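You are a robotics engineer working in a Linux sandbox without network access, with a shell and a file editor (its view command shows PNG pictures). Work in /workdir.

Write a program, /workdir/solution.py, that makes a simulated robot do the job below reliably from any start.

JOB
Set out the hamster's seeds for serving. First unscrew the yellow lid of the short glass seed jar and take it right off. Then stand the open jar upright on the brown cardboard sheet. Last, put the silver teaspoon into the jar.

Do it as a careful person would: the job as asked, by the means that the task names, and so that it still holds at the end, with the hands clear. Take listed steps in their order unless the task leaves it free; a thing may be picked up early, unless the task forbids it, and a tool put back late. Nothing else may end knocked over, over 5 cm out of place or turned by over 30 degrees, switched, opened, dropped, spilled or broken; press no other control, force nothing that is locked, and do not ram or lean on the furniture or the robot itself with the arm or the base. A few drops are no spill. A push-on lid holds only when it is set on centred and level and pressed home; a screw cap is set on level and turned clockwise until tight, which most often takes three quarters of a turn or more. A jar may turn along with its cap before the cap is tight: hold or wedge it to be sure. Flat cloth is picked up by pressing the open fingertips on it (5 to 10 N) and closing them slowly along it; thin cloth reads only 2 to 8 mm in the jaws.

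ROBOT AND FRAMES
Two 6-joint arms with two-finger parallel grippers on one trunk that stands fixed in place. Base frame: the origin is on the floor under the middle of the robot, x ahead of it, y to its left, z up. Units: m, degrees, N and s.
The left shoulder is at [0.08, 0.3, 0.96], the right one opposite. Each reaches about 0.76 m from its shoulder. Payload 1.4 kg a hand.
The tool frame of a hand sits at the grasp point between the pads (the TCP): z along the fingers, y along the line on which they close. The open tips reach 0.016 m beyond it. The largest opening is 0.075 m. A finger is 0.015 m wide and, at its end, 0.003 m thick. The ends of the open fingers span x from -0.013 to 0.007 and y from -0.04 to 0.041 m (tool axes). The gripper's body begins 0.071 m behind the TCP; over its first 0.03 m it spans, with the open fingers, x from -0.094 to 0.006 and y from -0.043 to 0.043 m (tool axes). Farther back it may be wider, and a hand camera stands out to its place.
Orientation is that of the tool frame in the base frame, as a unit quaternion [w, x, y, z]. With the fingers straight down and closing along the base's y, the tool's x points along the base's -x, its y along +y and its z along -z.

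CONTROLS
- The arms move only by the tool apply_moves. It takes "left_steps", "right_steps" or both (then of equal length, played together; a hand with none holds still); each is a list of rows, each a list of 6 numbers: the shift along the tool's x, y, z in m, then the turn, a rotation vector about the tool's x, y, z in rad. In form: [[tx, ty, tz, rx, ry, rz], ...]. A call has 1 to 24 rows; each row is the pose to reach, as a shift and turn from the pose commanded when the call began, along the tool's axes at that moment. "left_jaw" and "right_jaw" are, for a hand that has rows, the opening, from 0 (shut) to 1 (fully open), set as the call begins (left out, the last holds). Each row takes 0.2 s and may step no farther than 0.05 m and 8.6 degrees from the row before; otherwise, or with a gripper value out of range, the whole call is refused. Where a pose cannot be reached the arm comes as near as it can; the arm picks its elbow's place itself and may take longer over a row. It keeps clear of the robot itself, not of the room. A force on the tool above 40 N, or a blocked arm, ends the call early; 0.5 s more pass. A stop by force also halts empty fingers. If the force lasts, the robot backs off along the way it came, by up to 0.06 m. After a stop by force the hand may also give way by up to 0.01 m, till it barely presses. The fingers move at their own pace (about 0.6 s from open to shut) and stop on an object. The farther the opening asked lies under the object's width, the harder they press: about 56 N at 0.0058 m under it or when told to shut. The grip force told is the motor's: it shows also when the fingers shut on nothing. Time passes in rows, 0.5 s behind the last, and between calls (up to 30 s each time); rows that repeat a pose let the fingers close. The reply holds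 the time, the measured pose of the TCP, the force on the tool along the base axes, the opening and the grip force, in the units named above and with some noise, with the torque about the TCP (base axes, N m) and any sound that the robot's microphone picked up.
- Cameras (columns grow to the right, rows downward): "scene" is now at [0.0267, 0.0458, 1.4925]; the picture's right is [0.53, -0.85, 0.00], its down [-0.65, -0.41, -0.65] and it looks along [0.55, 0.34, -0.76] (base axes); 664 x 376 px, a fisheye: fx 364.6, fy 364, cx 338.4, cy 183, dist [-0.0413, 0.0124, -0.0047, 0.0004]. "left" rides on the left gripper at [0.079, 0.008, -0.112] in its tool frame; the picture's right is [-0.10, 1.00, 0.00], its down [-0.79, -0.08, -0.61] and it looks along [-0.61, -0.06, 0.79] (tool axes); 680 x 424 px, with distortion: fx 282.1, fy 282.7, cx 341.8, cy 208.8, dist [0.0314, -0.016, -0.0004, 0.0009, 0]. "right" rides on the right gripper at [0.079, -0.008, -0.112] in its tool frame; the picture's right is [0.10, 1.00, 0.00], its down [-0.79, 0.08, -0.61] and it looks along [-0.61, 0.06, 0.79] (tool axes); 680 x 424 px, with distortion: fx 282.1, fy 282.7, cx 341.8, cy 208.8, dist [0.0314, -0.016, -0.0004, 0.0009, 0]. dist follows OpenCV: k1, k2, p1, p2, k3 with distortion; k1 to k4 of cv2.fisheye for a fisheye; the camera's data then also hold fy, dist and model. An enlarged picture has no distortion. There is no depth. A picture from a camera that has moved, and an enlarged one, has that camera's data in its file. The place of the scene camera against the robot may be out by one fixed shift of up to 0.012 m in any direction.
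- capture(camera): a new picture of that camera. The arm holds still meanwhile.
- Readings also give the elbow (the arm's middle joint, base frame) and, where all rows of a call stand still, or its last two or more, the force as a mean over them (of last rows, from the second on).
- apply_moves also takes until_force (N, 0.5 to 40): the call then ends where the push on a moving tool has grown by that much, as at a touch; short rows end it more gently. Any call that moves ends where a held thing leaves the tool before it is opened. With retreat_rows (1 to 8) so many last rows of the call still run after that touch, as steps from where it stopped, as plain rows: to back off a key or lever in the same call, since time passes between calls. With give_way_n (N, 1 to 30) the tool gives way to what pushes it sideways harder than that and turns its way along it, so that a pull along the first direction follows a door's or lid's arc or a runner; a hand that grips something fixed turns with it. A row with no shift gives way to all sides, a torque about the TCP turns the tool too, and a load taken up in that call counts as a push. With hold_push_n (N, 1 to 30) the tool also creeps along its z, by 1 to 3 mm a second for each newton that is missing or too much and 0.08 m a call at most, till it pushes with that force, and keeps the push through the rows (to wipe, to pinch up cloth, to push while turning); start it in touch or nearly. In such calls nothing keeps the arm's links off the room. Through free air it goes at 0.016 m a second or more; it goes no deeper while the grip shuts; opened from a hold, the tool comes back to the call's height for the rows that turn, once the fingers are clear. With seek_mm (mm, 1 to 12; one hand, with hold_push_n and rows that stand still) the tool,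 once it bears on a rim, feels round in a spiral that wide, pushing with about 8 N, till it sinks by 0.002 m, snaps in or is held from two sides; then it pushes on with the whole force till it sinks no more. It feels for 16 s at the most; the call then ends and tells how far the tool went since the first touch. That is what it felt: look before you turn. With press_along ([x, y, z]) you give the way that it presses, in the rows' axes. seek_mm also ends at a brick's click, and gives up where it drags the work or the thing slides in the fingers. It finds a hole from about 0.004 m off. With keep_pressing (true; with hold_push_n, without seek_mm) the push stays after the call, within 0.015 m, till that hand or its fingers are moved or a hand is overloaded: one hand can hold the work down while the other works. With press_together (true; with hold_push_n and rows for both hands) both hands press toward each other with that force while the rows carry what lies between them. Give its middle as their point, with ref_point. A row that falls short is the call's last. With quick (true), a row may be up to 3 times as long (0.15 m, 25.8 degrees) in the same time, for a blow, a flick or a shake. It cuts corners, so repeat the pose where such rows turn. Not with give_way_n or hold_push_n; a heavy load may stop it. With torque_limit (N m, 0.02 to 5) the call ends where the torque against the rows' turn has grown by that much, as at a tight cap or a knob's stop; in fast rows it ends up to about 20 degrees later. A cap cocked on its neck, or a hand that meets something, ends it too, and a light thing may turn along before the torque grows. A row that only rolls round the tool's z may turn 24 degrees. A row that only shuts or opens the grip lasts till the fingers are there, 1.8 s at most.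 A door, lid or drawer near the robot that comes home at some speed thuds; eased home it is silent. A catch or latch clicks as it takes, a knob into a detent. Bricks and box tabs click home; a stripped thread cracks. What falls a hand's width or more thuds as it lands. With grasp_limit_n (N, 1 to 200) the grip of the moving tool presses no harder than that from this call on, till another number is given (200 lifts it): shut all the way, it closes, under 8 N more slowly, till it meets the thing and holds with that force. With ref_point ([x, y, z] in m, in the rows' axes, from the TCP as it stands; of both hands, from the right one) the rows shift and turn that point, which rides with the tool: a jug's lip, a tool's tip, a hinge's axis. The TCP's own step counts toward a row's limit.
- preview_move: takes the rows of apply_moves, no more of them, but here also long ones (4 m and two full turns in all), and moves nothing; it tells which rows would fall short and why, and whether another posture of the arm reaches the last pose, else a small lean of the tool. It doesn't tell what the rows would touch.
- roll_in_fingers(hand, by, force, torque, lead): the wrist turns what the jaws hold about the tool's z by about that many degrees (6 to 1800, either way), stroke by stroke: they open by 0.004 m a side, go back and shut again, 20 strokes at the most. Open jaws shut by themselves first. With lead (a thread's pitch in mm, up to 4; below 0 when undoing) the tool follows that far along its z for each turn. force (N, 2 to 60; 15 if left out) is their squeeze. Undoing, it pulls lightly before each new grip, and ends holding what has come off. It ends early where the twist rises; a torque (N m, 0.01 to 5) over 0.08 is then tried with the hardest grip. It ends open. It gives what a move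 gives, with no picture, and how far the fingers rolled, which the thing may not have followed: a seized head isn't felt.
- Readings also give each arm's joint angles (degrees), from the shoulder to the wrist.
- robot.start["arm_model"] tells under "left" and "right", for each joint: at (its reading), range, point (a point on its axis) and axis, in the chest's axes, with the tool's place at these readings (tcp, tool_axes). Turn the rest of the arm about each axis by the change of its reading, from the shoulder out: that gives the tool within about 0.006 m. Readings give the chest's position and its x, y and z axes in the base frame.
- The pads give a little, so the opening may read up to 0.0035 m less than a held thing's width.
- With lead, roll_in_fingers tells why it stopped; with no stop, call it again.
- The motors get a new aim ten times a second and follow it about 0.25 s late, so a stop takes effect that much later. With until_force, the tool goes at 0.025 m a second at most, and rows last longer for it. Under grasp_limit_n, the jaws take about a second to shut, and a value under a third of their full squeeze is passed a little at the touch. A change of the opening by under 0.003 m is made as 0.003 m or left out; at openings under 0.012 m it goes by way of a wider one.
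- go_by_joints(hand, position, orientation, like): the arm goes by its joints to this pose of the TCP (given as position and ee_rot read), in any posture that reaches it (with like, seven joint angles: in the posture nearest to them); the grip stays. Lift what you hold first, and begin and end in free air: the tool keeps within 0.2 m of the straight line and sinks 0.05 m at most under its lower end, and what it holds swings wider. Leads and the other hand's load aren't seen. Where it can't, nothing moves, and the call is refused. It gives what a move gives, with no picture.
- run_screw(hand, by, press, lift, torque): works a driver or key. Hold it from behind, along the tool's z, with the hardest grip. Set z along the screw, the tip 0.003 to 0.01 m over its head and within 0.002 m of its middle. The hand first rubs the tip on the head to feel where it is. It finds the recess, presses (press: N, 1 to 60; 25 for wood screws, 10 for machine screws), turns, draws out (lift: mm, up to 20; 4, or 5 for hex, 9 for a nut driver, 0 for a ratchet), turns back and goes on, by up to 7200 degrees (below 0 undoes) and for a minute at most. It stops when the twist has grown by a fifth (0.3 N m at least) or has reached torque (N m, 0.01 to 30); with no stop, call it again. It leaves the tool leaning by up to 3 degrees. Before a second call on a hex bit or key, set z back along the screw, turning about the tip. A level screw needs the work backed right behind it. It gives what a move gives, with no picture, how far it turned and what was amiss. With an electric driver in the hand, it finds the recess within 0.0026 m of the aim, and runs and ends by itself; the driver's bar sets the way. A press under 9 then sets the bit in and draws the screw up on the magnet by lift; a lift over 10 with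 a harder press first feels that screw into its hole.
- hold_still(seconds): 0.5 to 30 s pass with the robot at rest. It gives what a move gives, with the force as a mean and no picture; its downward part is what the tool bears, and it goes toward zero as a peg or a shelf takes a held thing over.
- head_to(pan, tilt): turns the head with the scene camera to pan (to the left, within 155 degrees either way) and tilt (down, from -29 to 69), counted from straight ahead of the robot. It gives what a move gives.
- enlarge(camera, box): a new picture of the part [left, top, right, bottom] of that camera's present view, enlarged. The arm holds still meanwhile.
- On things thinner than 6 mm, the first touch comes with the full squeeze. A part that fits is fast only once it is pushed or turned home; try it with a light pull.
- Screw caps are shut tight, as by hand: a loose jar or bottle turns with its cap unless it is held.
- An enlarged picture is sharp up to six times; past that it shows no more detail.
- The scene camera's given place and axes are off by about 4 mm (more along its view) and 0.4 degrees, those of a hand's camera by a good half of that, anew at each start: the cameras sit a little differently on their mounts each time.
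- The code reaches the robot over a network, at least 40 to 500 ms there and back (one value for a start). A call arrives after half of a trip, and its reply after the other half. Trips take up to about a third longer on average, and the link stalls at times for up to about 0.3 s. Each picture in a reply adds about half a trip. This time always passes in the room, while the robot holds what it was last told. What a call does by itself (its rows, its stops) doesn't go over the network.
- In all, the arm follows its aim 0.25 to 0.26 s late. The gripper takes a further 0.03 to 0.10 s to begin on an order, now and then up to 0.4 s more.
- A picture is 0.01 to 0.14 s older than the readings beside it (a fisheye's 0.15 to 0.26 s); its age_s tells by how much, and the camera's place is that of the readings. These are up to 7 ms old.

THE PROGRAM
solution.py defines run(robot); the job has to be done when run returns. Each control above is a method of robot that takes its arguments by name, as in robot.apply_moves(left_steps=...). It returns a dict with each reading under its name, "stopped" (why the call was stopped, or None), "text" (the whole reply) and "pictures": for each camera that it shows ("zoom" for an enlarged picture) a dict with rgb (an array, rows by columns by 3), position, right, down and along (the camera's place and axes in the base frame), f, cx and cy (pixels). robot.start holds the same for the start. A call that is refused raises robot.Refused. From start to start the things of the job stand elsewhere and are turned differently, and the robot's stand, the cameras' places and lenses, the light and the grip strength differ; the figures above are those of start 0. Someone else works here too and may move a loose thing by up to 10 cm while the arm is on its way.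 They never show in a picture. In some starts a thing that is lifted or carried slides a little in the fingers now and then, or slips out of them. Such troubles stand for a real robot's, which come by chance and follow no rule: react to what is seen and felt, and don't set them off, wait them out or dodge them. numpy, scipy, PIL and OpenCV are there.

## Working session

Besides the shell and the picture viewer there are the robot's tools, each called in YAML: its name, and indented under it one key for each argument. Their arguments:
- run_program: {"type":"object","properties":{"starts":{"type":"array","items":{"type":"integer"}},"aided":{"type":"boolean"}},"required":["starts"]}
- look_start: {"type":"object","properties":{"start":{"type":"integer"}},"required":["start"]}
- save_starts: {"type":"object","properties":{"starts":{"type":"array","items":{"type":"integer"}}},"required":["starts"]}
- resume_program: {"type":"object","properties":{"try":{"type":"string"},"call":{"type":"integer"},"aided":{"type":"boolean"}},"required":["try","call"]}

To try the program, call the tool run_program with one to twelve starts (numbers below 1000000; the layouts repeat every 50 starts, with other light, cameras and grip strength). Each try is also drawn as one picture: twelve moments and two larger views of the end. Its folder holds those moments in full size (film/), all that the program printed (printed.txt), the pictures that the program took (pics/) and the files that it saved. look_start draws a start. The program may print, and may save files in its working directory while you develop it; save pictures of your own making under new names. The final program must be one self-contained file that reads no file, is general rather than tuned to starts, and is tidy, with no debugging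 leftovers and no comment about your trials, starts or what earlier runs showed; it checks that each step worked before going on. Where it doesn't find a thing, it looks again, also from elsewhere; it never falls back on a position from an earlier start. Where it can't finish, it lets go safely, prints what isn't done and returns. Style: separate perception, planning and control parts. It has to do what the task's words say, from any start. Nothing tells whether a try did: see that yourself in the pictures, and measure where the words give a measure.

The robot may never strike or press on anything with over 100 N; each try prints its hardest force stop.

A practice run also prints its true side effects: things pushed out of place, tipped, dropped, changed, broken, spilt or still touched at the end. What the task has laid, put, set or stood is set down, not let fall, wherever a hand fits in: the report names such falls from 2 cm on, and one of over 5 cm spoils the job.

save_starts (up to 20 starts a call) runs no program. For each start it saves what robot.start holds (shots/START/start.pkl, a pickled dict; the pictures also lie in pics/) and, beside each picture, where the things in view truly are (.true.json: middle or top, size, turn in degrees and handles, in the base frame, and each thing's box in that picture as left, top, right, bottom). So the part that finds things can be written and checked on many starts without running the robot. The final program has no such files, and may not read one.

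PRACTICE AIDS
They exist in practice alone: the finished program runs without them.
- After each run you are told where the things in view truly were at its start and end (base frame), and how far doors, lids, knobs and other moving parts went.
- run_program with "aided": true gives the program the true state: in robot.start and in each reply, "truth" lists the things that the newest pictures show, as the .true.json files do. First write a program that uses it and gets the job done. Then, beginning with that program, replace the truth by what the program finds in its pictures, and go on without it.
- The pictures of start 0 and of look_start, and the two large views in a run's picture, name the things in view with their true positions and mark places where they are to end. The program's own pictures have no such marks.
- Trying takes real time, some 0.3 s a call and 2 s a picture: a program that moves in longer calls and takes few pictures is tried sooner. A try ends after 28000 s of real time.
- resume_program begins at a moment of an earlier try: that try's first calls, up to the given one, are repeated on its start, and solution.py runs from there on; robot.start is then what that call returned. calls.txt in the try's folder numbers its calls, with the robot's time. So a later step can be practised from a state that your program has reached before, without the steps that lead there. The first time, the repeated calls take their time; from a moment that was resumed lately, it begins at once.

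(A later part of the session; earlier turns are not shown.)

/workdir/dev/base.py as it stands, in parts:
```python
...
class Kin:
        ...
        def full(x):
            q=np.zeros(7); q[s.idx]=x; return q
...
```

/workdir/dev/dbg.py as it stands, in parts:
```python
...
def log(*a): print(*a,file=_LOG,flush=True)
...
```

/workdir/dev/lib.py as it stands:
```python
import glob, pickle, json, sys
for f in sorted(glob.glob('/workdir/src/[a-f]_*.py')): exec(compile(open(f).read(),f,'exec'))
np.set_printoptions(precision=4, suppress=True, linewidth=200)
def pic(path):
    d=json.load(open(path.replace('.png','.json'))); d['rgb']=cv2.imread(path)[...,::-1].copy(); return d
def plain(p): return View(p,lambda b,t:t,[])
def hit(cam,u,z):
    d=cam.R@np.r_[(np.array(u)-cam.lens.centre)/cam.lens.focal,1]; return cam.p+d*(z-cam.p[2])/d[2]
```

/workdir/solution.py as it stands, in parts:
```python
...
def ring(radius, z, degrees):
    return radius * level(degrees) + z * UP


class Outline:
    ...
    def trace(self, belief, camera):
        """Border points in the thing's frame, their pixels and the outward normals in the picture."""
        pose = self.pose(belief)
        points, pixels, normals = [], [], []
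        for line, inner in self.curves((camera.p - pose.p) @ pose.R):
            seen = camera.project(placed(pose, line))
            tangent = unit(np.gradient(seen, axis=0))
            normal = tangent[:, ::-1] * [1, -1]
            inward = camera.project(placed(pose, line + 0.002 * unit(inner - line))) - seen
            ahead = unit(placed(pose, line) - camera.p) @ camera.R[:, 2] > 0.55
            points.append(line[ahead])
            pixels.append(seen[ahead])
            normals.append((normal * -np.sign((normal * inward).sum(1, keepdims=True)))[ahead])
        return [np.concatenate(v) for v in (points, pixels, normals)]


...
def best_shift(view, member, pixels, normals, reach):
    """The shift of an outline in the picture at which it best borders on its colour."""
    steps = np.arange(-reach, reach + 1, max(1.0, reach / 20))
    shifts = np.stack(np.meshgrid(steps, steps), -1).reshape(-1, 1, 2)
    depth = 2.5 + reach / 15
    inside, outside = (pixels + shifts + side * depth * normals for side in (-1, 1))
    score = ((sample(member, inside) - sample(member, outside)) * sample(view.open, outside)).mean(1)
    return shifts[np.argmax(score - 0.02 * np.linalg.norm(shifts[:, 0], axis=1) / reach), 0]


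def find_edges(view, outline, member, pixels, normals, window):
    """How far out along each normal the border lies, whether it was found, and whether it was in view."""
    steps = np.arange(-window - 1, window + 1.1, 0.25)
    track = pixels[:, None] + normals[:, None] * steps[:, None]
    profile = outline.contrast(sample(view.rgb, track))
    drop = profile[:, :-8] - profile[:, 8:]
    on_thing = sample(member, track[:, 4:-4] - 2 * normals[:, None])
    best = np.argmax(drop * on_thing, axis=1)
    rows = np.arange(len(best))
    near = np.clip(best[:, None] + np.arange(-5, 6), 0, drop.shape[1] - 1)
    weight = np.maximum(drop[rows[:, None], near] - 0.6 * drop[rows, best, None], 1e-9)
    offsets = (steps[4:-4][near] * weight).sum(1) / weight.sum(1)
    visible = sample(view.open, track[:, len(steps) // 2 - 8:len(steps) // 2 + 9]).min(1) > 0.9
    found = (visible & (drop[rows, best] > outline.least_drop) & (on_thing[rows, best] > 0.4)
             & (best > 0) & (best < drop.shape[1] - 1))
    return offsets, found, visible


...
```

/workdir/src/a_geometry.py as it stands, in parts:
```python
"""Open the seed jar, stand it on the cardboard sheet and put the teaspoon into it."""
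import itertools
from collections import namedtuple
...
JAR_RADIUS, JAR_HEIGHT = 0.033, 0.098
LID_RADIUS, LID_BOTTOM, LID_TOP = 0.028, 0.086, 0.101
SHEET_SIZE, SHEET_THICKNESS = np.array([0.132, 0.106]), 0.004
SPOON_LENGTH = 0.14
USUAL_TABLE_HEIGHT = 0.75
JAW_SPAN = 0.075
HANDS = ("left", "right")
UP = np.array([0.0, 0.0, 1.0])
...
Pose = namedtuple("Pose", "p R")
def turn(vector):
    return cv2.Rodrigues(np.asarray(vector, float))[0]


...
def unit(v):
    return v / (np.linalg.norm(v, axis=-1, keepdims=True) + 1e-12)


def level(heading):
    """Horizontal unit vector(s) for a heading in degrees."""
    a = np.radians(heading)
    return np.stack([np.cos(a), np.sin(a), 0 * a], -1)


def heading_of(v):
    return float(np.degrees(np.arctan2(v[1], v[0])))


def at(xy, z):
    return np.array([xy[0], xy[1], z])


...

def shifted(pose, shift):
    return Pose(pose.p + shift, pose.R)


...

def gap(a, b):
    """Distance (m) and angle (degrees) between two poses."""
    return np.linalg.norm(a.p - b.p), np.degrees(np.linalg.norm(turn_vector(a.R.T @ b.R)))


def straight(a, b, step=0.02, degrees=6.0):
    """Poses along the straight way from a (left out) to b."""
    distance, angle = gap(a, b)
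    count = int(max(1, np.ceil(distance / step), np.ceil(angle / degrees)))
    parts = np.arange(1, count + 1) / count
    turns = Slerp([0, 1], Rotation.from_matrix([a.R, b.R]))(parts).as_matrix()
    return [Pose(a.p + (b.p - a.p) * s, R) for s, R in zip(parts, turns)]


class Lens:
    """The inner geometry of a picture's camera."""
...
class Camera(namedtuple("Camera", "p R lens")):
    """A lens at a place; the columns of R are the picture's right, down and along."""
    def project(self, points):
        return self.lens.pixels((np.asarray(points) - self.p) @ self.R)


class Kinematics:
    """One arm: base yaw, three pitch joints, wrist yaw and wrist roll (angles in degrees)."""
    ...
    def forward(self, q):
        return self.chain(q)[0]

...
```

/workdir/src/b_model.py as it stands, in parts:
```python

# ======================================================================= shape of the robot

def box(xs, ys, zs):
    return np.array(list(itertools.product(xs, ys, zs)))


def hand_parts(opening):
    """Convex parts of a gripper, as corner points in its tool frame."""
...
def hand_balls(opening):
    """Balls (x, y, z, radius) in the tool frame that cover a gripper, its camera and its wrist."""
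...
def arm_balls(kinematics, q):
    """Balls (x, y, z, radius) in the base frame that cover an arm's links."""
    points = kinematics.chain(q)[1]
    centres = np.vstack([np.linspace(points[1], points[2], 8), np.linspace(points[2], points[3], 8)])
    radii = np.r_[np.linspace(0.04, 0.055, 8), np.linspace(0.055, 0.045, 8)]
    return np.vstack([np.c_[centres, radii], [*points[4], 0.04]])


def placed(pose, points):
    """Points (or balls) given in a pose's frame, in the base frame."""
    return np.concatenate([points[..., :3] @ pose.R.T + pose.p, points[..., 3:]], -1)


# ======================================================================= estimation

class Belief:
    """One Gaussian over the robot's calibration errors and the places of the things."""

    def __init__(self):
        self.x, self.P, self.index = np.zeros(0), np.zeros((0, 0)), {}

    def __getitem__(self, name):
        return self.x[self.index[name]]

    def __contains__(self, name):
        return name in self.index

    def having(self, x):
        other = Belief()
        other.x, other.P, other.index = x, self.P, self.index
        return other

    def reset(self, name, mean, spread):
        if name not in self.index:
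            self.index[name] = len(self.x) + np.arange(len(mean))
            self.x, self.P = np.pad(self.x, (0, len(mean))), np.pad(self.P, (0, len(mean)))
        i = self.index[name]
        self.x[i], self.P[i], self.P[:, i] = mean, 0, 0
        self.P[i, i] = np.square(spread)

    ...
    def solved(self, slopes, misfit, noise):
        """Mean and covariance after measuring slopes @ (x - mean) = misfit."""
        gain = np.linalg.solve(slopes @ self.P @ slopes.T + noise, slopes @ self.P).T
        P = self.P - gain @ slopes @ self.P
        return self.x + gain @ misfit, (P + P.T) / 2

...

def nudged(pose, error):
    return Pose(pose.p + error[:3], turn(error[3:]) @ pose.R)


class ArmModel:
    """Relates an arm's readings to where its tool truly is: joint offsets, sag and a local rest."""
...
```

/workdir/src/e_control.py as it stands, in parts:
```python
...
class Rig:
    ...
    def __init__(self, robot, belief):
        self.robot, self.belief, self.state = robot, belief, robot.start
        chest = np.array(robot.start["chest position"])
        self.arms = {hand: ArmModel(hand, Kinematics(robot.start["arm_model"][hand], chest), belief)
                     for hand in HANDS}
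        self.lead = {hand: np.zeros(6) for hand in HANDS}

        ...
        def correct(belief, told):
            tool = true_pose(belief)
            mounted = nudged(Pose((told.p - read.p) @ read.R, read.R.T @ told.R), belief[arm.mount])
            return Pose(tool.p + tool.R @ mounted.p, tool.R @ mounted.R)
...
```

View /tmp/m.png

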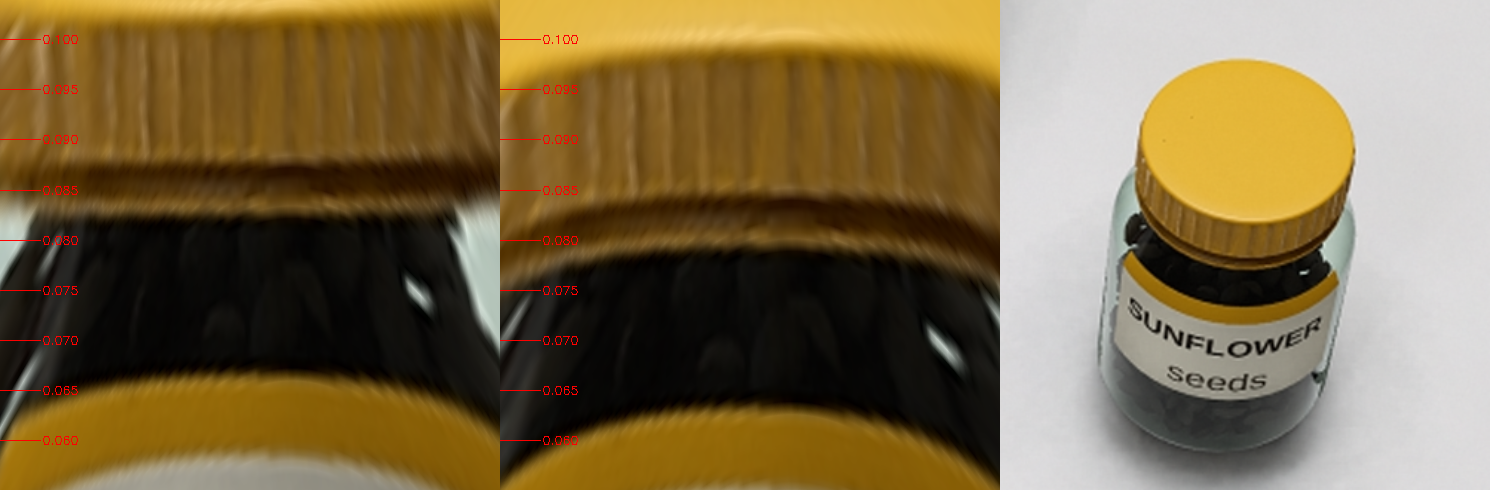

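```bash
cd /workdir && python3 - <<'E'
import re
s=open('src/a_geometry.py').read()
s=s.replace('''LID_RADIUS, LID_BOTTOM, LID_TOP = 0.028, 0.086, 0.101
''','''LID_RADIUS, LID_BOTTOM, LID_TOP = 0.028, 0.086, 0.101
COLLAR_RADIUS, COLLAR_HEIGHT = 0.026, 0.0835  # the yellow ring that stays on the jar's neck
''').replace('''SPOON_LENGTH = 0.14
''','''SPOON_PROFILE = np.array([  # place along the spoon, half width, height
    (-0.069, 0.003, 0.003), (-0.05, 0.0045, 0.002), (-0.035, 0.004, 0.0045), (-0.02, 0.003, 0.0075),
    (0.0, 0.0022, 0.0115), (0.022, 0.002, 0.0125), (0.028, 0.008, 0.011), (0.036, 0.013, 0.01),
    (0.046, 0.0145, 0.0095), (0.058, 0.0118, 0.009), (0.069, 0.004, 0.0085)])
BOWL, SPOON_TIP = np.array([0.046, 0.0, 0.007]), np.array([0.069, 0.0, 0.0085])
''').replace('''def shifted(pose, shift):''','''def ring(radius, z, degrees=np.arange(0, 360, 20)):
    return radius * level(degrees) + z * UP


def shifted(pose, shift):''').replace("def straight(a, b, step=0.02, degrees=6.0):","def straight(a, b, step=0.02, degrees=5.0):")
s=s.replace('''def gap(a, b):''','''def placed(pose, points):
    """Points (or balls) given in a pose's frame, in the base frame."""
    return np.concatenate([points[..., :3] @ pose.R.T + pose.p, points[..., 3:]], -1)


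def within(pose, points):
    """Points of the base frame, in a pose's frame."""
    return (points - pose.p) @ pose.R


def chained(outer, inner):
    return Pose(placed(outer, inner.p), outer.R @ inner.R)


def relative(outer, pose):
    return Pose(within(outer, pose.p), outer.R.T @ pose.R)


def nudged(pose, error):
    return Pose(pose.p + error[:3], turn(error[3:]) @ pose.R)


def gap(a, b):''').replace("return self.lens.pixels((np.asarray(points) - self.p) @ self.R)","return self.lens.pixels(within(self, np.asarray(points)))")
open('src/a_geometry.py','w').write(s)
s=open('src/b_model.py').read()
s=s.replace('''def placed(pose, points):
    """Points (or balls) given in a pose's frame, in the base frame."""
    return np.concatenate([points[..., :3] @ pose.R.T + pose.p, points[..., 3:]], -1)


''','''def spoon_parts():
    sections = [box([along], (-half, half), (z - 0.001, z + 0.001)) for along, half, z in SPOON_PROFILE]
    return ([np.vstack(pair) for pair in zip(sections[:5], sections[1:6])]
            + [np.vstack([*sections[5:], box((0.036, 0.056), (0.0,), (0.002,))])])


SHAPES = {  # convex parts of each thing in its own frame, whose origin is on the surface it stands on
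    "jar": [np.vstack([ring(JAR_RADIUS, 0), ring(JAR_RADIUS, 0.075), ring(LID_RADIUS, LID_TOP)])],
    "lid": [np.vstack([ring(LID_RADIUS, 0), ring(LID_RADIUS, LID_TOP - LID_BOTTOM)])],
    "sheet": [box((-1, 1), (-1, 1), (0, 1)) * at(SHEET_SIZE / 2, SHEET_THICKNESS)],
    "spoon": spoon_parts(),
}
SPOON_BALLS = np.array([(along, 0, z, half) for along, half, z in SPOON_PROFILE])


''').replace('''def nudged(pose, error):
    return Pose(pose.p + error[:3], turn(error[3:]) @ pose.R)


''','').replace("shape of the robot","shapes")
s=s.replace('''    def reset(self, name''','''    def pose(self, name):
        """Where a thing stands. The table's entry is the x, y and z of its near right corner and its turn;
        the entry of a thing on it is x, y, the height over the table and its turn."""
        x, y, z, yaw = self[name]
        return Pose(np.array([x, y, z + (name != "table") * self["table"][2]]), turn(yaw * UP))

    def reset(self, name''')
open('src/b_model.py','w').write(s)
E
cat > src/c_perception.py <<'E'


# ======================================================================= perception: pictures

WORK_AREA = np.array([[0.24, -0.42], [0.86, 0.56]])


def sample(image, pixels, outside=0.0):
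    pixels = np.asarray(pixels, np.float32)
    flat = pixels.reshape(-1, pixels.shape[-2], 2)
    values = cv2.remap(image.astype(np.float32, copy=False), flat[..., 0], flat[..., 1], cv2.INTER_LINEAR,
                       borderValue=[outside] * 3)
    return values.reshape(pixels.shape[:-1] + image.shape[2:])


def ramp(x, low, high):
    return np.clip((x - low) / (high - low), 0, 1)


def disc(radius):
    return cv2.getStructuringElement(cv2.MORPH_ELLIPSE, (2 * int(round(radius)) + 1,) * 2)


def silhouette(size, parts):
    """The mask of convex parts that are given by the pixels of their corners."""
    mask = np.zeros(size, np.uint8)
    for corners in parts:
        cv2.fillConvexPoly(mask, cv2.convexHull(np.round(np.clip(corners, -3000, 3000)).astype(np.int32)), 1)
    return mask


def warmth(rgb):
    return (rgb[..., 0] - rgb[..., 2]) / (rgb[..., 0] + rgb[..., 2] + 0.04)


def yellowness(rgb):
    red, green = rgb[..., 0], rgb[..., 1]
    return ramp(warmth(rgb), 0.42, 0.55) * ramp(green / (red + 0.01), 0.4, 0.5) * ramp(red, 0.07, 0.14)


def tanness(rgb):
    red, green = rgb[..., 0], rgb[..., 1]
    return ramp(warmth(rgb), 0.09, 0.17) * ramp(red, 0.3, 0.45) * ramp(red - green, -0.03, 0.0)


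def colourfulness(rgb):
    return np.ptp(rgb, axis=-1) / (rgb.max(-1) + 0.15)


def paleness(rgb):
    return ramp(rgb.min(-1), 0.5, 0.7) * ramp(colourfulness(rgb), 0.2, 0.12)


class View:
    """A picture with its colours balanced, its camera as a function of the belief, and what is hidden in it."""

    def __init__(self, picture, correct, names):
        self.lens, self.names = Lens(picture), list(names)
        axes = np.array([picture["right"], picture["down"], picture["along"]]).T
        self.told = Pose(np.asarray(picture["position"], float), Rotation.from_matrix(axes).as_matrix())
        self.correct = correct
        rgb = cv2.GaussianBlur(picture["rgb"].astype(np.float32), (0, 0), 0.7)
        palest = rgb.min(2)
        self.rgb = rgb / np.maximum(np.median(rgb[palest >= np.percentile(palest, 88)], axis=0), 40)
        self.open = np.ones(palest.shape, np.float32)

    def camera(self, belief):
        return Camera(*self.correct(belief, self.told), self.lens)

    def behind(self, belief, parts=(), balls=()):
        """A copy of the view in which these convex parts and balls hide what is behind them."""
        camera, hulls = self.camera(belief), []
        for corners in parts:
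            edges = ((corners[:, None] + corners) / 2).reshape(-1, 3)
            edges = edges[within(camera, edges)[:, 2] > 0.01]
            if len(edges) > 2:
                hulls.append(camera.project(edges))
        for ball in balls:
            ray = ball[:3] - camera.p
            if unit(ray) @ camera.R[:, 2] > 0.4 and np.linalg.norm(ray) > 2 * ball[3]:
                across = unit(np.cross(ray, camera.R[:, 1]))
                hulls.append(camera.project(ball[:3] + ring(ball[3], 0)[:, :2] @ [across, np.cross(across, unit(ray))]))
        view = copy.copy(self)
        view.open = self.open * (1 - cv2.dilate(silhouette(self.open.shape, hulls), disc(4)))
        return view


class TopView:
    """A view redrawn from straight above, true to scale at one height over the table (rows: y, columns: x)."""

    def __init__(self, view, belief, height, area=WORK_AREA, cell=0.002):
        self.camera, self.origin, self.cell = view.camera(belief), area[0], cell
        xs, ys = (np.arange(low, high, cell) for low, high in area.T)
        self.places = np.stack(np.meshgrid(xs, ys, belief["table"][2] + height), -1)[:, :, 0]
        pixels = self.camera.project(self.places)
        ahead = unit(self.places - self.camera.p) @ self.camera.R[:, 2] > 0.55
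        self.rgb, self.open = sample(view.rgb, pixels), (sample(view.open, pixels) > 0.99) & ahead
        self.inland = within(belief.pose("table"), self.places)[..., :2].min(-1)

    def stamp(self, parts):
        reach = int(0.11 / self.cell)
        return silhouette((2 * reach + 1,) * 2, [part[:, :2] / self.cell + reach for part in parts])

    def search(self, evidence, shape, margin, turns=(0,), weight=1.0):
        """The place on the table and the turn (degrees) at which a shape stands out best, and how well (up to 1)."""
        pixel, degrees, score = best_match((evidence - 0.3) * self.open, shape, margin / self.cell, turns,
                                           weight * (self.inland > 0))
        return Sighting(self.origin + pixel * self.cell, degrees, score)


Sighting = namedtuple("Sighting", "xy yaw score")


def best_match(evidence, shape, margin, turns, weight):
    """The pixel and turn at which a shape holds the most evidence against a border around it, and that score."""
    border = cv2.dilate(shape, disc(2 * margin)) - cv2.dilate(shape, disc(margin))
    kernel = (shape / shape.sum() - border / border.sum()).astype(np.float32)
    matches = []
    for degrees in turns:
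        scores = weight * cv2.filter2D(evidence.astype(np.float32), -1,
                                       ndimage.rotate(kernel, -degrees, reshape=False, order=1),
                                       borderType=cv2.BORDER_CONSTANT)
        row, column = np.unravel_index(np.argmax(scores), scores.shape)
        matches.append((np.array([column, row]), degrees, scores[row, column]))
    return max(matches, key=lambda match: match[2])


# ======================================================================= perception: finding things

def sight_table(view, belief):
    """The x and y of the near right corner of the pale table top."""
    top = TopView(view, belief, 0.0, cell=0.004)
    pale = cv2.morphologyEx(((paleness(top.rgb) > 0.6) & top.open).astype(np.uint8), cv2.MORPH_OPEN, disc(3))
    labels, count = ndimage.label(pale)
    if not count:
        return None
    table = labels == np.argmax(np.bincount(labels.ravel())[1:]) + 1
    near = np.percentile(table.argmax(1)[table.any(1)], 30)
    right = np.percentile(table.argmax(0)[table.any(0)], 30)
    return top.origin + np.array([near, right]) * top.cell


def seeds_beneath(view, top, drop):
    """For each place of a top view, how surely a jar's dark foot shows so much lower."""
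    feet = top.places + 0.03 * unit((top.camera.p - top.places) * [1, 1, 0]) - drop * UP
    return ramp(cv2.blur(sample(view.rgb, top.camera.project(feet)).mean(-1), (5, 5)), 0.75, 0.55)


def sight_shut_jar(view, belief):
    top = TopView(view, belief, 0.092)
    return top.search(yellowness(top.rgb), top.stamp(SHAPES["lid"]), 0.007, weight=seeds_beneath(view, top, 0.08))


def sight_open_jar(view, belief):
    top = TopView(view, belief, COLLAR_HEIGHT + SHEET_THICKNESS / 2)
    streaks = cv2.morphologyEx(top.rgb[..., 0] - 2 * np.minimum(top.rgb[..., 2], top.rgb[..., 0] / 2), cv2.MORPH_TOPHAT, disc(2))
    collar = top.stamp([ring(COLLAR_RADIUS + 0.001, 0)]) - top.stamp([ring(COLLAR_RADIUS - 0.002, 0)])
    return top.search(cv2.dilate(ramp(streaks, 0.03, 0.12), disc(1)), collar, 0.004,
                      weight=seeds_beneath(view, top, 0.072))


def sight_lid(view, belief):
    top = TopView(view, belief, 0.008)
    return top.search(yellowness(top.rgb), top.stamp(SHAPES["lid"]), 0.007)


def sight_sheet(view, belief):
    top = TopView(view, belief, SHEET_THICKNESS, cell=0.003)
    top.open &= top.inland > 0
    return top.search(tanness(top.rgb), top.stamp(SHAPES["sheet"]), 0.007, range(0, 180, 6))


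def sight_spoon(view, belief, near=None):
    """Looks all over the table, or more closely around an earlier pose."""
    if near is None:
        top, turns = TopView(view, belief, 0.007), range(0, 360, 5)
    else:
        top = TopView(view, belief, 0.007, near.p[:2] + [[-0.12], [0.12]], 0.001)
        turns = heading_of(near.R[:, 0]) + np.arange(-16, 17, 2)
    top.open &= top.inland > 0.004
    light = top.rgb.mean(-1)
    ground = cv2.morphologyEx(light, cv2.MORPH_CLOSE, np.ones((int(0.045 / top.cell),) * 2, np.uint8))
    rough = cv2.morphologyEx(light, cv2.MORPH_GRADIENT, disc(0.002 / top.cell))
    steel = ramp(np.maximum(ground - light, rough) / (ground + 0.05), 0.1, 0.35) * ramp(colourfulness(top.rgb), 0.4, 0.25)
    return top.search(steel, top.stamp(SHAPES["spoon"]), 0.007, turns)


def clutter_heights(view, belief, cell=0.01):
    """How high something may stand at each place of the work area: up to where bare table shows behind it."""
    top = TopView(view, belief, 0.0, cell=cell)
    covered = cv2.morphologyEx(((paleness(view.rgb) < 0.4) * view.open).astype(np.uint8), cv2.MORPH_OPEN, disc(1))
    standing, heights = top.open & (top.inland > 0.012), np.zeros(top.open.shape)
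    for height in np.arange(0, 0.25, cell):
        standing &= sample(covered, top.camera.project(top.places + height * UP), outside=1.0) > 0.5
        heights += cell * standing
    return heights


def change(view, earlier):
    """How surely each pixel shows something that an earlier picture of the same view lacks, soft shadows aside."""
    ratio = np.log((view.rgb + 0.1) / (earlier.rgb + 0.1))
    shade = cv2.medianBlur(np.clip(128 + 80 * ratio.mean(-1), 0, 255).astype(np.uint8), 121) / 80 - 1.6
    return ramp(np.abs(ratio - shade[..., None]).max(-1), 0.1, 0.3)


def sight_spoon_aloft(view, earlier, belief, spoon, reach):
    """The pixel of the spoon's bowl within about `reach` of where this pose puts it, and how well it matched."""
    camera = view.camera(belief)
    bowl, scale = camera.project(placed(spoon, BOWL)), view.lens.focal[0] / np.linalg.norm(spoon.p - camera.p)
    half = int(0.1 * scale)
    shape = silhouette((2 * half + 1,) * 2,
                       [camera.project(placed(spoon, part)) - bowl + half for part in SHAPES["spoon"][2:]])
    away = np.linalg.norm(np.moveaxis(np.indices(view.open.shape)[::-1], 0, -1) - bowl, axis=-1) / scale
    pixel, _, score = best_match((change(view, earlier) - 0.3) * view.open, shape, 0.003 * scale, range(-24, 25, 4),
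                                 1 - 0.3 * (away / reach) ** 2 * (away < 1.8 * reach) - (away >= 1.8 * reach))
    return pixel, score


# ======================================================================= perception: fitting outlines

class Outline:
    """The visible border of a thing. `curves` gives, in the thing's frame, lines of points with a point
    on their inner side; `member` is 1 on the thing; `contrast` drops across its border."""

    least_drop, least_share, searched = 0.06, 0.45, True

    @staticmethod
    def response(image, pixels, steps):
        return sample(image, pixels - steps) - sample(image, pixels + steps)

    def trace(self, belief, camera):
        """Border points in the thing's frame, their pixels and the outward normals in the picture."""
        pose = belief.pose(self.name)
        points, pixels, normals = [np.zeros((0, 3))], [np.zeros((0, 2))], [np.zeros((0, 2))]
        for line, inner in self.curves(within(pose, camera.p)):
            seen = camera.project(placed(pose, line))
            normal = unit(np.gradient(seen, axis=0))[:, ::-1] * [1, -1]
            inward = camera.project(placed(pose, line + 0.002 * unit(inner - line))) - seen
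            ahead = unit(placed(pose, line) - camera.p) @ camera.R[:, 2] > 0.55
            points.append(line[ahead])
            pixels.append(seen[ahead])
            normals.append((normal * -np.sign((normal * inward).sum(1, keepdims=True)))[ahead])
        return [np.concatenate(v) for v in (points, pixels, normals)]


class LidOutline(Outline):
    """The lid on the jar, together with the collar under it."""

    name, inset = "jar", 2
    member = staticmethod(yellowness)

    @staticmethod
    def contrast(rgb):
        return rgb[..., 0] - 2 * rgb[..., 2]

    @staticmethod
    def curves(eye):
        facing, middle = heading_of(eye), (LID_BOTTOM + LID_TOP) / 2 * UP
        half = np.degrees(np.arccos(min(LID_RADIUS / (np.hypot(*eye[:2]) + 1e-9), 1)))
        near = facing + np.linspace(-0.88, 0.88, 20) * half
        far = facing + 180 + np.linspace(-0.92, 0.92, 24) * (180 - half)
        curves = [(ring(LID_RADIUS, LID_TOP, far if eye[2] > LID_TOP else near), middle)]
        if half > 25:
            curves.append((ring(COLLAR_RADIUS + 0.0015, COLLAR_HEIGHT - 0.001, near), middle))
            curves += [(np.linspace(ring(LID_RADIUS, LID_BOTTOM + 0.003, side), ring(LID_RADIUS, LID_TOP - 0.003, side), 8),
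                        middle) for side in (facing - half, facing + half)]
        return curves


class CollarOutline(Outline):
    """The collar of the open jar: a thin line, not a border."""

    name, inset = "jar", 0
    contrast = staticmethod(warmth)

    @staticmethod
    def member(rgb):
        return ramp(warmth(rgb), 0.1, 0.5)

    @staticmethod
    def response(image, pixels, steps):
        depth = steps + 2.5 * unit(steps)
        return sample(image, pixels) - (sample(image, pixels - depth) + sample(image, pixels + depth)) / 2

    @staticmethod
    def curves(eye):
        return [(ring(COLLAR_RADIUS, COLLAR_HEIGHT, np.arange(0, 360, 6)), COLLAR_HEIGHT * UP)]


class SheetOutline(Outline):
    name, inset = "sheet", 2
    member = staticmethod(tanness)

    @staticmethod
    def contrast(rgb):
        return rgb[..., 0] - rgb[..., 2]

    @staticmethod
    def curves(eye):
        corners = np.array([[1, 1, 1], [1, -1, 1], [-1, -1, 1], [-1, 1, 1], [1, 1, 1]]) * at(SHEET_SIZE / 2, SHEET_THICKNESS)
        if eye[2] < 0.2 * np.linalg.norm(eye):
            return []
        return [(np.linspace(a, b, 18)[1:-1], SHEET_THICKNESS * UP) for a, b in zip(corners, corners[1:])]


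class EdgeOutline(Outline):
    """One of the two table edges that meet at its near right corner."""

    name, inset = "table", 2
    member = staticmethod(paleness)
    least_drop, least_share, searched = 0.12, 0.3, False

    def __init__(self, axis, length):
        self.line = np.linspace(0.02, length, int(length * 90))[:, None] * np.eye(3)[axis]

    @staticmethod
    def contrast(rgb):
        return rgb.min(-1)

    def curves(self, eye):
        return [(self.line, self.line + [0.01, 0.01, 0])] if eye[2] > 0.04 else []


def best_shift(view, outline, member, pixels, normals, reach):
    """The shift of an outline in the picture at which it best borders on its colour."""
    steps = np.arange(-reach, reach + 1, max(1.0, reach / 20))
    shifts = np.stack(np.meshgrid(steps, steps), -1).reshape(-1, 1, 2)
    score = (outline.response(member, pixels + shifts, (2.5 + reach / 15) * normals)
             * sample(view.open, pixels + shifts)).mean(1)
    return shifts[np.argmax(score - 0.02 * np.linalg.norm(shifts[:, 0], axis=1) / reach), 0]


def find_edges(view, outline, member, contrast, pixels, normals, window):
    """How far out along each normal the border lies, whether it was found, and whether it was in view."""
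    steps, normals = np.arange(-window, window + 0.1, 0.25), normals[:, None]
    track = pixels[:, None] + normals * steps[:, None]
    drop = outline.response(contrast, track, normals)
    on_thing = sample(member, track - outline.inset * normals)
    best, rows = np.argmax(drop * on_thing, axis=1), np.arange(len(pixels))
    near = np.clip(best[:, None] + np.arange(-5, 6), 0, len(steps) - 1)
    weight = np.maximum(drop[rows[:, None], near] - 0.6 * drop[rows, best, None], 1e-9)
    offsets = (steps[near] * weight).sum(1) / weight.sum(1)
    visible = sample(view.open, pixels[:, None] + normals * [[-3], [0], [3]]).min(1) > 0.9
    found = (visible & (drop[rows, best] > outline.least_drop) & (on_thing[rows, best] > 0.4)
             & (best > 0) & (best < len(steps) - 1))
    return offsets, found, visible


def fit_outlines(belief, view, outlines):
    """Fit the belief to the borders seen in a picture. Returns the fitted belief, how far that is from the old
    one (in standard deviations), and for each outline in view the share of it that was met."""
    images = {o: (o.member(view.rgb), o.contrast(view.rgb)) for o in outlines}
    guess, P, shares, surprise = belief.having(belief.x.copy()), belief.P, {}, 0.0
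    for stage, window in enumerate((7, 6, 4, 3, 2.5)):
        traces = [(o, *o.trace(guess, view.camera(guess))) for o in outlines]
        traces, blocks, shares = [t for t in traces if len(t[1]) >= 8], [], {}
        if not traces:
            break

        def outward(b):
            camera = view.camera(b)
            return np.concatenate([(camera.project(placed(b.pose(o.name), points)) * normals).sum(1)
                                   for o, points, _, normals in traces])
        slopes = guess.slopes(outward, [*view.names, "table", *(o.name for o in outlines)])[1]
        for (outline, _, pixels, normals), rows in zip(traces, np.split(slopes, np.cumsum([len(t[1]) for t in traces]))):
            doubt = np.sqrt(((rows @ P) * rows).sum(1)).mean()
            shift, width = np.zeros(2), window
            if outline.searched and stage == 0:
                shift = best_shift(view, outline, images[outline][0], pixels, normals, np.clip(3.5 * doubt, 12, 70))
            elif not outline.searched:
                if stage == 0 and blocks:
                    continue
                width = np.clip(3 * doubt, window, 25)
            offsets, found, visible = find_edges(view, outline, *images[outline], pixels + shift, normals, width)
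            if visible.sum() < max(8, 0.3 * len(visible) * outline.searched):
                continue
            shares[outline] = (found & (np.abs(offsets) < 1.5)).sum() / visible.sum()
            if found.sum() >= max(6, outline.least_share * visible.sum()):
                blocks.append((rows[found], (offsets + normals @ shift)[found]))
        if not blocks:
            break
        rows, offsets = (np.concatenate(v) for v in zip(*blocks))
        group = np.concatenate([np.full(len(b[1]), i) for i, b in enumerate(blocks)])
        misfit, scale = offsets + rows @ (guess.x - belief.x), np.ones(len(offsets))
        for _ in range(4):
            noise = np.diag(scale * 1.2 ** 2) + 0.5 ** 2 * (group[:, None] == group)
            x, P = belief.solved(rows, misfit, noise)
            scale = 1 + ((misfit - rows @ (x - belief.x)) / (window / 3)) ** 4
        guess = belief.having(x)
        surprise = np.sqrt(max((x - belief.x) @ np.linalg.pinv(belief.P, 1e-12, True) @ (x - belief.x), 0))
    guess.P = P
    return guess, surprise, shares
E
sed -i 's/^import itertools/import copy\nimport itertools/' src/a_geometry.py
cat > /tmp/t1.py <<'E'
exec(open('dev/lib.py').read()); import time
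def fresh():
    b=Belief(); b.reset('scene',np.zeros(6),[.006]*3+[.005]*3); b.reset('table',[.2,-.6,.75,0],[.02,.02,.005,.03]); return b
sv=lambda p:View(p,lambda b,t:nudged(t,b['scene']),['scene'])
tiles=[]
for s in (4,11,19,20,26,27):
    r=pickle.load(open(f'runs/009_start{s}/rec.pkl','rb')); T=r['truth']; b=fresh(); t0=time.time()
    w,a=sv(r['wide']),sv(r['all'])
    c=sight_table(w,b); b.reset('table',[*c,.75,0],[.02,.02,.005,.03])
    print(s,'corner',c-(np.array(T['water dish']['centre'][:2])-.33))
    f=lambda g,n:f"{np.round((g.xy-T[n]['centre'][:2])*1000)} {(g.yaw-T[n]['yaw']+180)%360-180:.0f} {g.score:.2f}"
    for v in (a,w):
        j=sight_shut_jar(v,b); b.reset('jar',[*j.xy,0,0],[.02,.02,.0003,0])
        v2=v.behind(b,[placed(b.pose('jar'),p) for p in SHAPES['jar']])
        sh=sight_sheet(v2,b); sp=sight_spoon(v2,b)
        b.reset('spoon',[*sp.xy,0,np.radians(sp.yaw)],[.02,.02,0,.1]); b.reset('sheet',[*sh.xy,0,np.radians(sh.yaw)],[.02,.02,0,.1])
        v3=v2.behind(b,[placed(b.pose('spoon'),p) for p in SHAPES['spoon']]); v4=v.behind(b,[placed(b.pose('sheet'),p) for p in SHAPES['sheet']])
        print('   jar',f(j,'seed jar'),'sheet',f(sh,'cardboard offcut'),'spoon',f(sp,'teaspoon'),'| false: open %.2f lid %.2f shut %.2f spoon %.2f sheet %.2f'%(sight_open_jar(v,b).score,sight_lid(v2,b).score,sight_shut_jar(v2,b).score,sight_spoon(v3,b).score,sight_sheet(v4,b).score))
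    outs=[LidOutline(),SheetOutline(),EdgeOutline(1,.7),EdgeOutline(0,.45)]
    g,sur,shr=fit_outlines(b,a,outs); b.x,b.P=g.x,g.P; print('   fit',round(sur,1),np.round(list(shr.values()),2),b['table'],time.time()-t0)
    z=sv(r['spoon']).behind(b,[placed(b.pose('jar'),p) for p in SHAPES['jar']]); print('   close',f(sight_spoon(z,b,b.pose('spoon')),'teaspoon'))
    H=clutter_heights(w.behind(b,[placed(b.pose(n),p) for n in('jar','sheet','spoon') for p in SHAPES[n]]),b)
    top=TopView(w,b,0,cell=.0025); im=np.clip(top.rgb*220,0,255).astype(np.uint8); Hh=cv2.resize(H,im.shape[1::-1],interpolation=0); im[Hh>0]=im[Hh>0]//3+cv2.applyColorMap((Hh*1000).astype(np.uint8),2)[Hh>0][:,::-1]//3*2; tiles.append(im[::-1])
cv2.imwrite('/tmp/m.png',np.hstack(tiles)[...,::-1])
for f,c in (('122_zoom',(.462,-.083)),('198_zoom',(.481,.274)),('191_zoom',(.481,.274))):
    b=fresh(); v=sv(pic(f'runs/008_start12/pics/{f}.png')); g=sight_open_jar(v,b); print(f,g.xy-c,g.score,'shut',sight_shut_jar(v,b).score)
    b.reset('jar',[*g.xy,0,0],[.02,.02,.0003,0]); g,sur,shr=fit_outlines(b,v,[CollarOutline()]); print(sur,shr.values(),g['jar'])
E
python3 /tmp/t1.py
```

```text
4 corner [ 0.    -0.002]
   jar [-4.  5.] -94 0.88 sheet [-3.  6.] 0 0.93 spoon [0. 7.] 1 0.77 | false: open 0.43 lid 0.49 shut 0.73 spoon 0.61 sheet 0.58
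   jar [282. 355.] -94 0.68 sheet [-3.  6.] 0 0.93 spoon [4. 9.] 1 0.73 | false: open 0.35 lid 0.43 shut 0.51 spoon 0.50 sheet 0.51
   fit 0.7 [0.13 1.   1.   1.  ] [ 0.4155 -0.1547  0.7513 -0.0025] 2.7055113315582275
   close [-2.  7.] -1 0.88
11 corner [ 0.002 -0.018]
   jar [241. 287.] 83 0.71 sheet [ 0. -9.] 179 0.85 spoon [-2. -8.] -1 0.77 | false: open 0.49 lid 0.51 shut 0.58 spoon 0.59 sheet 0.63
   jar [243. 289.] 83 0.66 sheet [ 0. -9.] 179 0.85 spoon [-30. 476.] 169 0.77 | false: open 0.38 lid 0.58 shut 0.54 spoon 0.54 sheet 0.55
   fit 0.3 [0.12 1.   0.81 1.  ] [ 0.3688 -0.1683  0.7501 -0.0051] 2.454024076461792
   close [-150.  356.] 153 0.00
19 corner [-0.002  0.   ]
   jar [-9.  9.] -128 0.88 sheet [-8.  0.] -178 0.92 spoon [-11.   5.] 0 0.89 | false: open 0.23 lid 0.73 shut 0.72 spoon 0.60 sheet 0.63
   jar [177. 345.] -128 0.66 sheet [-8.  3.] 176 0.89 spoon [ -1. 489.] -75 0.70 | false: open 0.10 lid 0.59 shut 0.52 spoon 0.69 sheet 0.65
   fit 1.5 [0.13 1.   1.   1.  ] [ 0.3678 -0.2005  0.7462 -0.0006] 2.442925453186035
   close [-121.  369.] -91 0.00
20 corner [-0.008  0.002]
   jar [-13.   6.] -13 0.94 sheet [-10.   5.] 2 0.94 spoon [-13.  10.] 5 0.81 | false: open 0.26 lid 0.53 shut 0.72 spoon 0.62 sheet 0.60
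   jar [-13.   8.] -13 0.87 sheet [-10.   8.] 2 0.91 spoon [-187.  610.] -60 0.65 | false: open 0.10 lid 0.37 shut 0.73 spoon 0.61 sheet 0.59
   fit 0.7 [0.95 1.   1.   0.98] [ 0.4115 -0.1522  0.7498 -0.0013] 2.516155958175659
   close [-307.  490.] -76 0.00
26 corner [ 0.    -0.012]
   jar [-6. -3.] -47 0.95 sheet [-2. -6.] -1 0.94 spoon [-8. -5.] 0 0.83 | false: open 0.27 lid 0.44 shut 0.74 spoon 0.62 sheet 0.61
   jar [132. 305.] -47 0.72 sheet [-2. -3.] -1 0.94 spoon [-14. 533.] 110 0.68 | false: open 0.21 lid 0.60 shut 0.67 spoon 0.57 sheet 0.58
   fit 0.6 [0.25 1.   1.   1.  ] [ 0.4161 -0.2121  0.7497 -0.0008] 2.4429080486297607
   close [-134.  413.] 94 0.00
27 corner [-0.012 -0.014]
   jar [-15. -10.] 55 0.96 sheet [-14. -12.] 0 0.93 spoon [-16.  -8.] -3 0.96 | false: open 0.35 lid 0.69 shut 0.71 spoon 0.66 sheet 0.66
   jar [-23. -10.] 55 0.80 sheet [-14.  -9.] 0 0.91 spoon [-14.  -8.] -3 0.92 | false: open 0.15 lid 0.66 shut 0.68 spoon 0.70 sheet 0.62
   fit 0.7 [0.98 1.   1.   1.  ] [ 0.306  -0.268   0.749  -0.0066] 2.5089287757873535
   close [-16.  -9.] -1 0.97
122_zoom [-0.014 -0.009] 0.9489381 shut 0.10596583
0.8766972099584652 dict_values([np.float64(0.8166666666666667)]) [ 0.443  -0.0907  0.      0.    ]
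198_zoom [-0.013 -0.012] 0.94403017 shut 0.4032582
0.8779016059502799 dict_values([np.float64(0.7333333333333333)]) [0.4635 0.2592 0.     0.    ]
191_zoom [-0.013 -0.012] 0.4960688 shut 0.4035272
0.09476308473447989 dict_values([np.float64(0.45)]) [0.4678 0.2611 0.     0.    ]
```

```bash
cd /workdir && python3 - <<'E'
s=open('src/c_perception.py').read()
def between(s,a,b,new):
    i=s.index(a); j=s.index(b,i); return s[:i]+new+s[j:]
s=between(s,"    def search(self","Sighting = ",'''    def search(self, inside, around, shape, margin, turns=(0,), weight=1.0):
        """The place on the table and the turn (degrees) at which a shape fits best, and how well (up to 1)."""
        pixel, degrees, score = best_match(inside, around, self.open, shape, margin / self.cell, turns,
                                           weight * (self.inland > 0))
        return Sighting(self.origin + pixel * self.cell, degrees, score)


''')
s=between(s,"def best_match","# =====",'''def best_match(inside, around, seen, shape, margin, turns, weight):
    """The pixel and turn at which a shape best lies on `inside` and a border around it on `around`, and that score."""
    border = cv2.dilate(shape, disc(2 * margin)) - cv2.dilate(shape, disc(margin))
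    pairs = [(((image - 0.5) * seen).astype(np.float32), mask.astype(np.float32) / mask.sum())
             for image, mask in ((inside, shape), (around, border))]
    matches = []
    for degrees in turns:
        spin = cv2.getRotationMatrix2D([len(shape) // 2] * 2, -float(degrees), 1)
        scores = weight * sum(cv2.filter2D(image, -1, cv2.warpAffine(mask, spin, mask.shape), borderType=cv2.BORDER_CONSTANT)
                              for image, mask in pairs)
        row, column = np.unravel_index(np.argmax(scores), scores.shape)
        matches.append((np.array([column, row]), degrees, scores[row, column]))
    return max(matches, key=lambda match: match[2])


''')
s=between(s,"def seeds_beneath","def sight_spoon(",'''def seeds_beneath(view, top, height):
    """For each place of a top view, how surely dark seeds show where a jar's shoulder would be."""
    shoulders = top.places + 0.028 * unit((top.camera.p - top.places) * [1, 1, 0]) + (0.072 - height) * UP
    light = sample(view.rgb, top.camera.project(shoulders)).mean(-1)
    return ramp(cv2.erode(cv2.blur(light, (3, 3)), disc(2)), 0.55, 0.35)


def sight_shut_jar(view, belief):
    top = TopView(view, belief, 0.092)
    return top.search(yellowness(top.rgb), ramp(warmth(top.rgb), 0.35, 0.2), top.stamp(SHAPES["lid"]), 0.007,
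                      weight=seeds_beneath(view, top, 0.092))


def sight_open_jar(view, belief):
    top = TopView(view, belief, COLLAR_HEIGHT)
    streaks = ramp(cv2.morphologyEx(warmth(top.rgb), cv2.MORPH_TOPHAT, disc(2)), 0.06, 0.2) * ramp(top.rgb[..., 0], 0.15, 0.3)
    collar = top.stamp([ring(COLLAR_RADIUS + 0.001, 0)]) - top.stamp([ring(COLLAR_RADIUS - 0.002, 0)])
    return top.search(cv2.dilate(streaks, disc(1)), (1 - streaks) * (1 - yellowness(top.rgb)), collar, 0.004,
                      weight=seeds_beneath(view, top, COLLAR_HEIGHT))


def sight_lid(view, belief):
    top = TopView(view, belief, 0.008)
    return top.search(yellowness(top.rgb), paleness(top.rgb), top.stamp(SHAPES["lid"]), 0.008)


def sight_sheet(view, belief):
    top = TopView(view, belief, SHEET_THICKNESS, cell=0.003)
    top.open &= top.inland > 0
    return top.search(tanness(top.rgb), paleness(top.rgb), top.stamp(SHAPES["sheet"]), 0.007, range(0, 180, 6))


''')
s=s.replace('''    return top.search(steel, top.stamp(SHAPES["spoon"]), 0.007, turns)''','''    return top.search(steel, (1 - steel) * ramp(light, 0.3, 0.5), top.stamp(SHAPES["spoon"]), 0.007, turns)''')
s=s.replace('''    pixel, _, score = best_match((change(view, earlier) - 0.3) * view.open, shape, 0.003 * scale, range(-24, 25, 4),
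                                 1 - 0.3 * (away / reach) ** 2 * (away < 1.8 * reach) - (away >= 1.8 * reach))''','''    new = change(view, earlier)
    pixel, _, score = best_match(new, 1 - new, view.open, shape, 0.003 * scale, range(-24, 25, 4),
                                 np.maximum(1 - 0.3 * (away / reach) ** 2, 0))''')
open('src/c_perception.py','w').write(s)
t=open('/tmp/t1.py').read()
t=t.replace("w,a=sv(r['wide']),sv(r['all'])","""ch=np.array(r['start']['chest position']); parts=[];balls=[]
    for h in HANDS:
        K=Kinematics(r['start']['arm_model'][h],ch); q=np.array(r['state'][h+'_joint angles'])[K.real]; P=K.forward(q)
        parts+=[placed(P,p) for p in hand_parts(.075)]; balls+=[*placed(P,hand_balls(.075)[:4]),*arm_balls(K,q)]
    w,a=sv(r['wide']).behind(b,parts,balls),sv(r['all']).behind(b,parts,balls)""").replace("for v in (a,w)","for v in (w,a)")
open('/tmp/t1.py','w').write(t)
E
python3 /tmp/t1.py
```

```text
4 corner [ 0.    -0.002]
   jar [-8.  9.] -94 0.30 sheet [-3.  6.] 0 0.91 spoon [2. 9.] 1 0.62 | false: open 0.09 lid 0.24 shut 0.28 spoon 0.32 sheet 0.39
   jar [-6.  5.] -94 0.77 sheet [-3.  6.] 0 0.91 spoon [-2.  7.] 1 0.78 | false: open 0.23 lid 0.29 shut 0.35 spoon 0.53 sheet 0.45
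   fit 0.7 [0.93 1.   1.   1.  ] [ 0.4155 -0.1547  0.7513 -0.0025] 4.064288854598999
   close [-4.  6.] -1 0.83
11 corner [ 0.002 -0.018]
   jar [-31.  -7.] 83 0.20 sheet [ 0. -9.] 179 0.80 spoon [ 4. -6.] -1 0.54 | false: open 0.10 lid 0.24 shut 0.22 spoon 0.39 sheet 0.46
   jar [  1. -11.] 83 0.48 sheet [ 0. -9.] 179 0.80 spoon [-2. -8.] -1 0.77 | false: open 0.32 lid 0.30 shut 0.32 spoon 0.52 sheet 0.37
   fit 0.4 [0.88 1.   0.81 1.  ] [ 0.3691 -0.1684  0.7501 -0.0052] 3.9065675735473633
   close [-2. -8.] -1 0.86
19 corner [-0.002  0.   ]
   jar [-13.  11.] -128 0.37 sheet [-11.   3.] 176 0.87 spoon [-5.  7.] 5 0.69 | false: open 0.10 lid 0.25 shut 0.27 spoon 0.36 sheet 0.36
   jar [-11.  11.] -128 0.82 sheet [-11.   0.] 176 0.87 spoon [-11.   5.] 0 0.89 | false: open 0.30 lid 0.30 shut 0.31 spoon 0.52 sheet 0.42
   fit 1.7 [1. 1. 1. 1.] [ 0.3674 -0.2009  0.7458 -0.0005] 3.9590353965759277
   close [-7.  6.] 2 0.95
20 corner [-0.008  0.002]
   jar [-15.   8.] -13 0.72 sheet [-13.   8.] 2 0.85 spoon [-9. 10.] 5 0.62 | false: open 0.10 lid 0.24 shut 0.30 spoon 0.31 sheet 0.37
   jar [-11.   8.] -13 0.87 sheet [-13.   5.] 2 0.83 spoon [-11.  12.] 5 0.78 | false: open 0.23 lid 0.29 shut 0.36 spoon 0.53 sheet 0.36
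   fit 0.7 [0.95 1.   1.   0.98] [ 0.4114 -0.1524  0.7499 -0.0013] 3.782632350921631
   close [-11.  10.] 1 0.87
26 corner [ 0.    -0.012]
   jar [-4. -5.] -47 0.37 sheet [-2. -3.] -1 0.94 spoon [ 0. -1.] 5 0.57 | false: open 0.10 lid 0.25 shut 0.27 spoon 0.35 sheet 0.49
   jar [-4. -5.] -47 0.85 sheet [-2. -6.] -1 0.94 spoon [-8. -5.] 0 0.83 | false: open 0.21 lid 0.29 shut 0.32 spoon 0.55 sheet 0.47
   fit 0.6 [0.97 1.   1.   1.  ] [ 0.4166 -0.2126  0.7495 -0.0009] 3.745392084121704
   close [-8. -3.] 2 0.90
27 corner [-0.012 -0.014]
   jar [-17.  -6.] 55 0.74 sheet [-14.  -9.] 0 0.91 spoon [-14.  -8.] -3 0.92 | false: open 0.11 lid 0.31 shut 0.26 spoon 0.56 sheet 0.39
   jar [-17.  -8.] 55 0.91 sheet [-14. -12.] 0 0.93 spoon [-16.  -8.] -3 0.96 | false: open 0.35 lid 0.29 shut 0.32 spoon 0.64 sheet 0.48
   fit 0.6 [0.98 1.   1.   1.  ] [ 0.3065 -0.2682  0.7489 -0.0065] 3.868187427520752
   close [-16. -10.] -1 0.97
122_zoom [-0.012 -0.009] 0.9923648 shut 0.13187645
0.8828550871803319 dict_values([np.float64(0.7833333333333333)]) [ 0.4433 -0.0907  0.      0.    ]
198_zoom [-0.011 -0.01 ] 0.9260684 shut 0.13187645
0.9074255223390619 dict_values([np.float64(0.7166666666666667)]) [0.4638 0.2595 0.     0.    ]
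191_zoom [-0.027 -0.024] 0.5543145 shut 0.13187645
0.8204096840760691 dict_values([np.float64(0.43333333333333335)]) [0.4653 0.2592 0.     0.    ]
```

View /tmp/m.png

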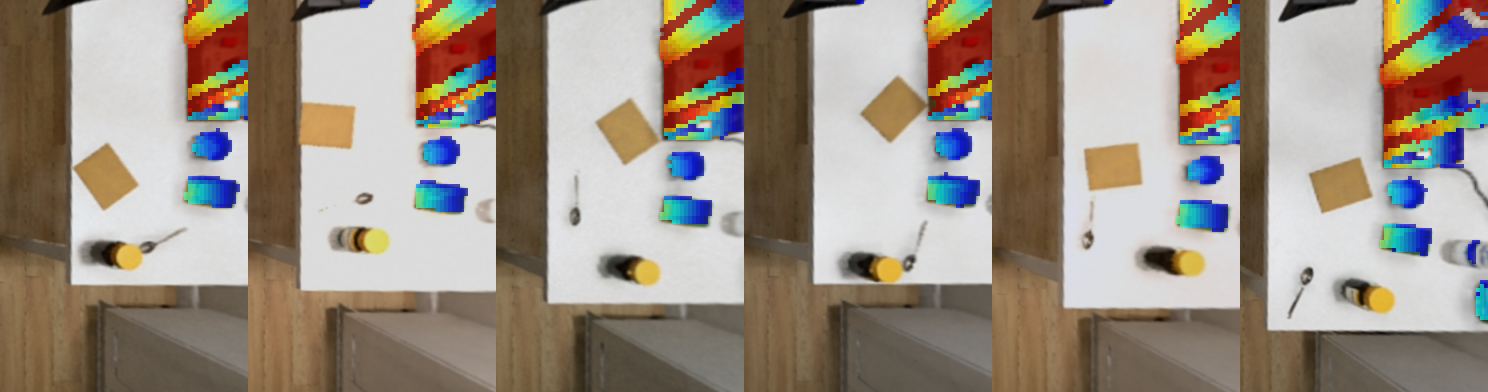

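```bash
cd /workdir && python3 - <<'E'
s=open('src/c_perception.py').read()
s=s.replace('''    pairs = [(((image - 0.5) * seen).astype(np.float32), mask.astype(np.float32) / mask.sum())
             for image, mask in ((inside, shape), (around, border))]''','''    pairs = [(np.where(seen, image, unseen).astype(np.float32), mask.astype(np.float32) / mask.sum())
             for image, unseen, mask in ((inside, 0.3, shape), (1.5 * (around - 1), -0.2, border))]''')
open('src/c_perception.py','w').write(s)
E
cat > /tmp/t2.py <<'E'
exec(open('/tmp/t1.py').read().split('tiles=[]')[0])
rows=[]
for s in (11,4,19):
    r=pickle.load(open(f'runs/009_start{s}/rec.pkl','rb')); b=fresh(); row=[]
    for k in('all','wide'):
        v=sv(r[k]); c=np.array(r['truth']['seed jar']['centre'][:2]); top=TopView(v,b,.092,c+[[-.08],[.08]])
        print(s,k,top.rgb[40,40])
        row+=[np.clip(top.rgb,0,1)]+[np.repeat(x[...,None],3,2) for x in (yellowness(top.rgb),ramp(warmth(top.rgb),.35,.2),seeds_beneath(v,top,.092))]
    rows.append(np.hstack([x[:80,:80] for x in row]))
cv2.imwrite('/tmp/m.png',cv2.resize((np.vstack(rows)*255).astype(np.uint8)[...,::-1],None,fx=2,fy=2))
E
python3 /tmp/t2.py
```

```text
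11 all [0.9993 0.8282 0.3282]
11 wide [0.9998 0.9785 0.4605]
4 all [1.0378 0.817  0.2924]
4 wide [1.0419 0.8619 0.3509]
19 all [1.0236 0.8176 0.2615]
19 wide [1.0111 0.8374 0.3116]
```

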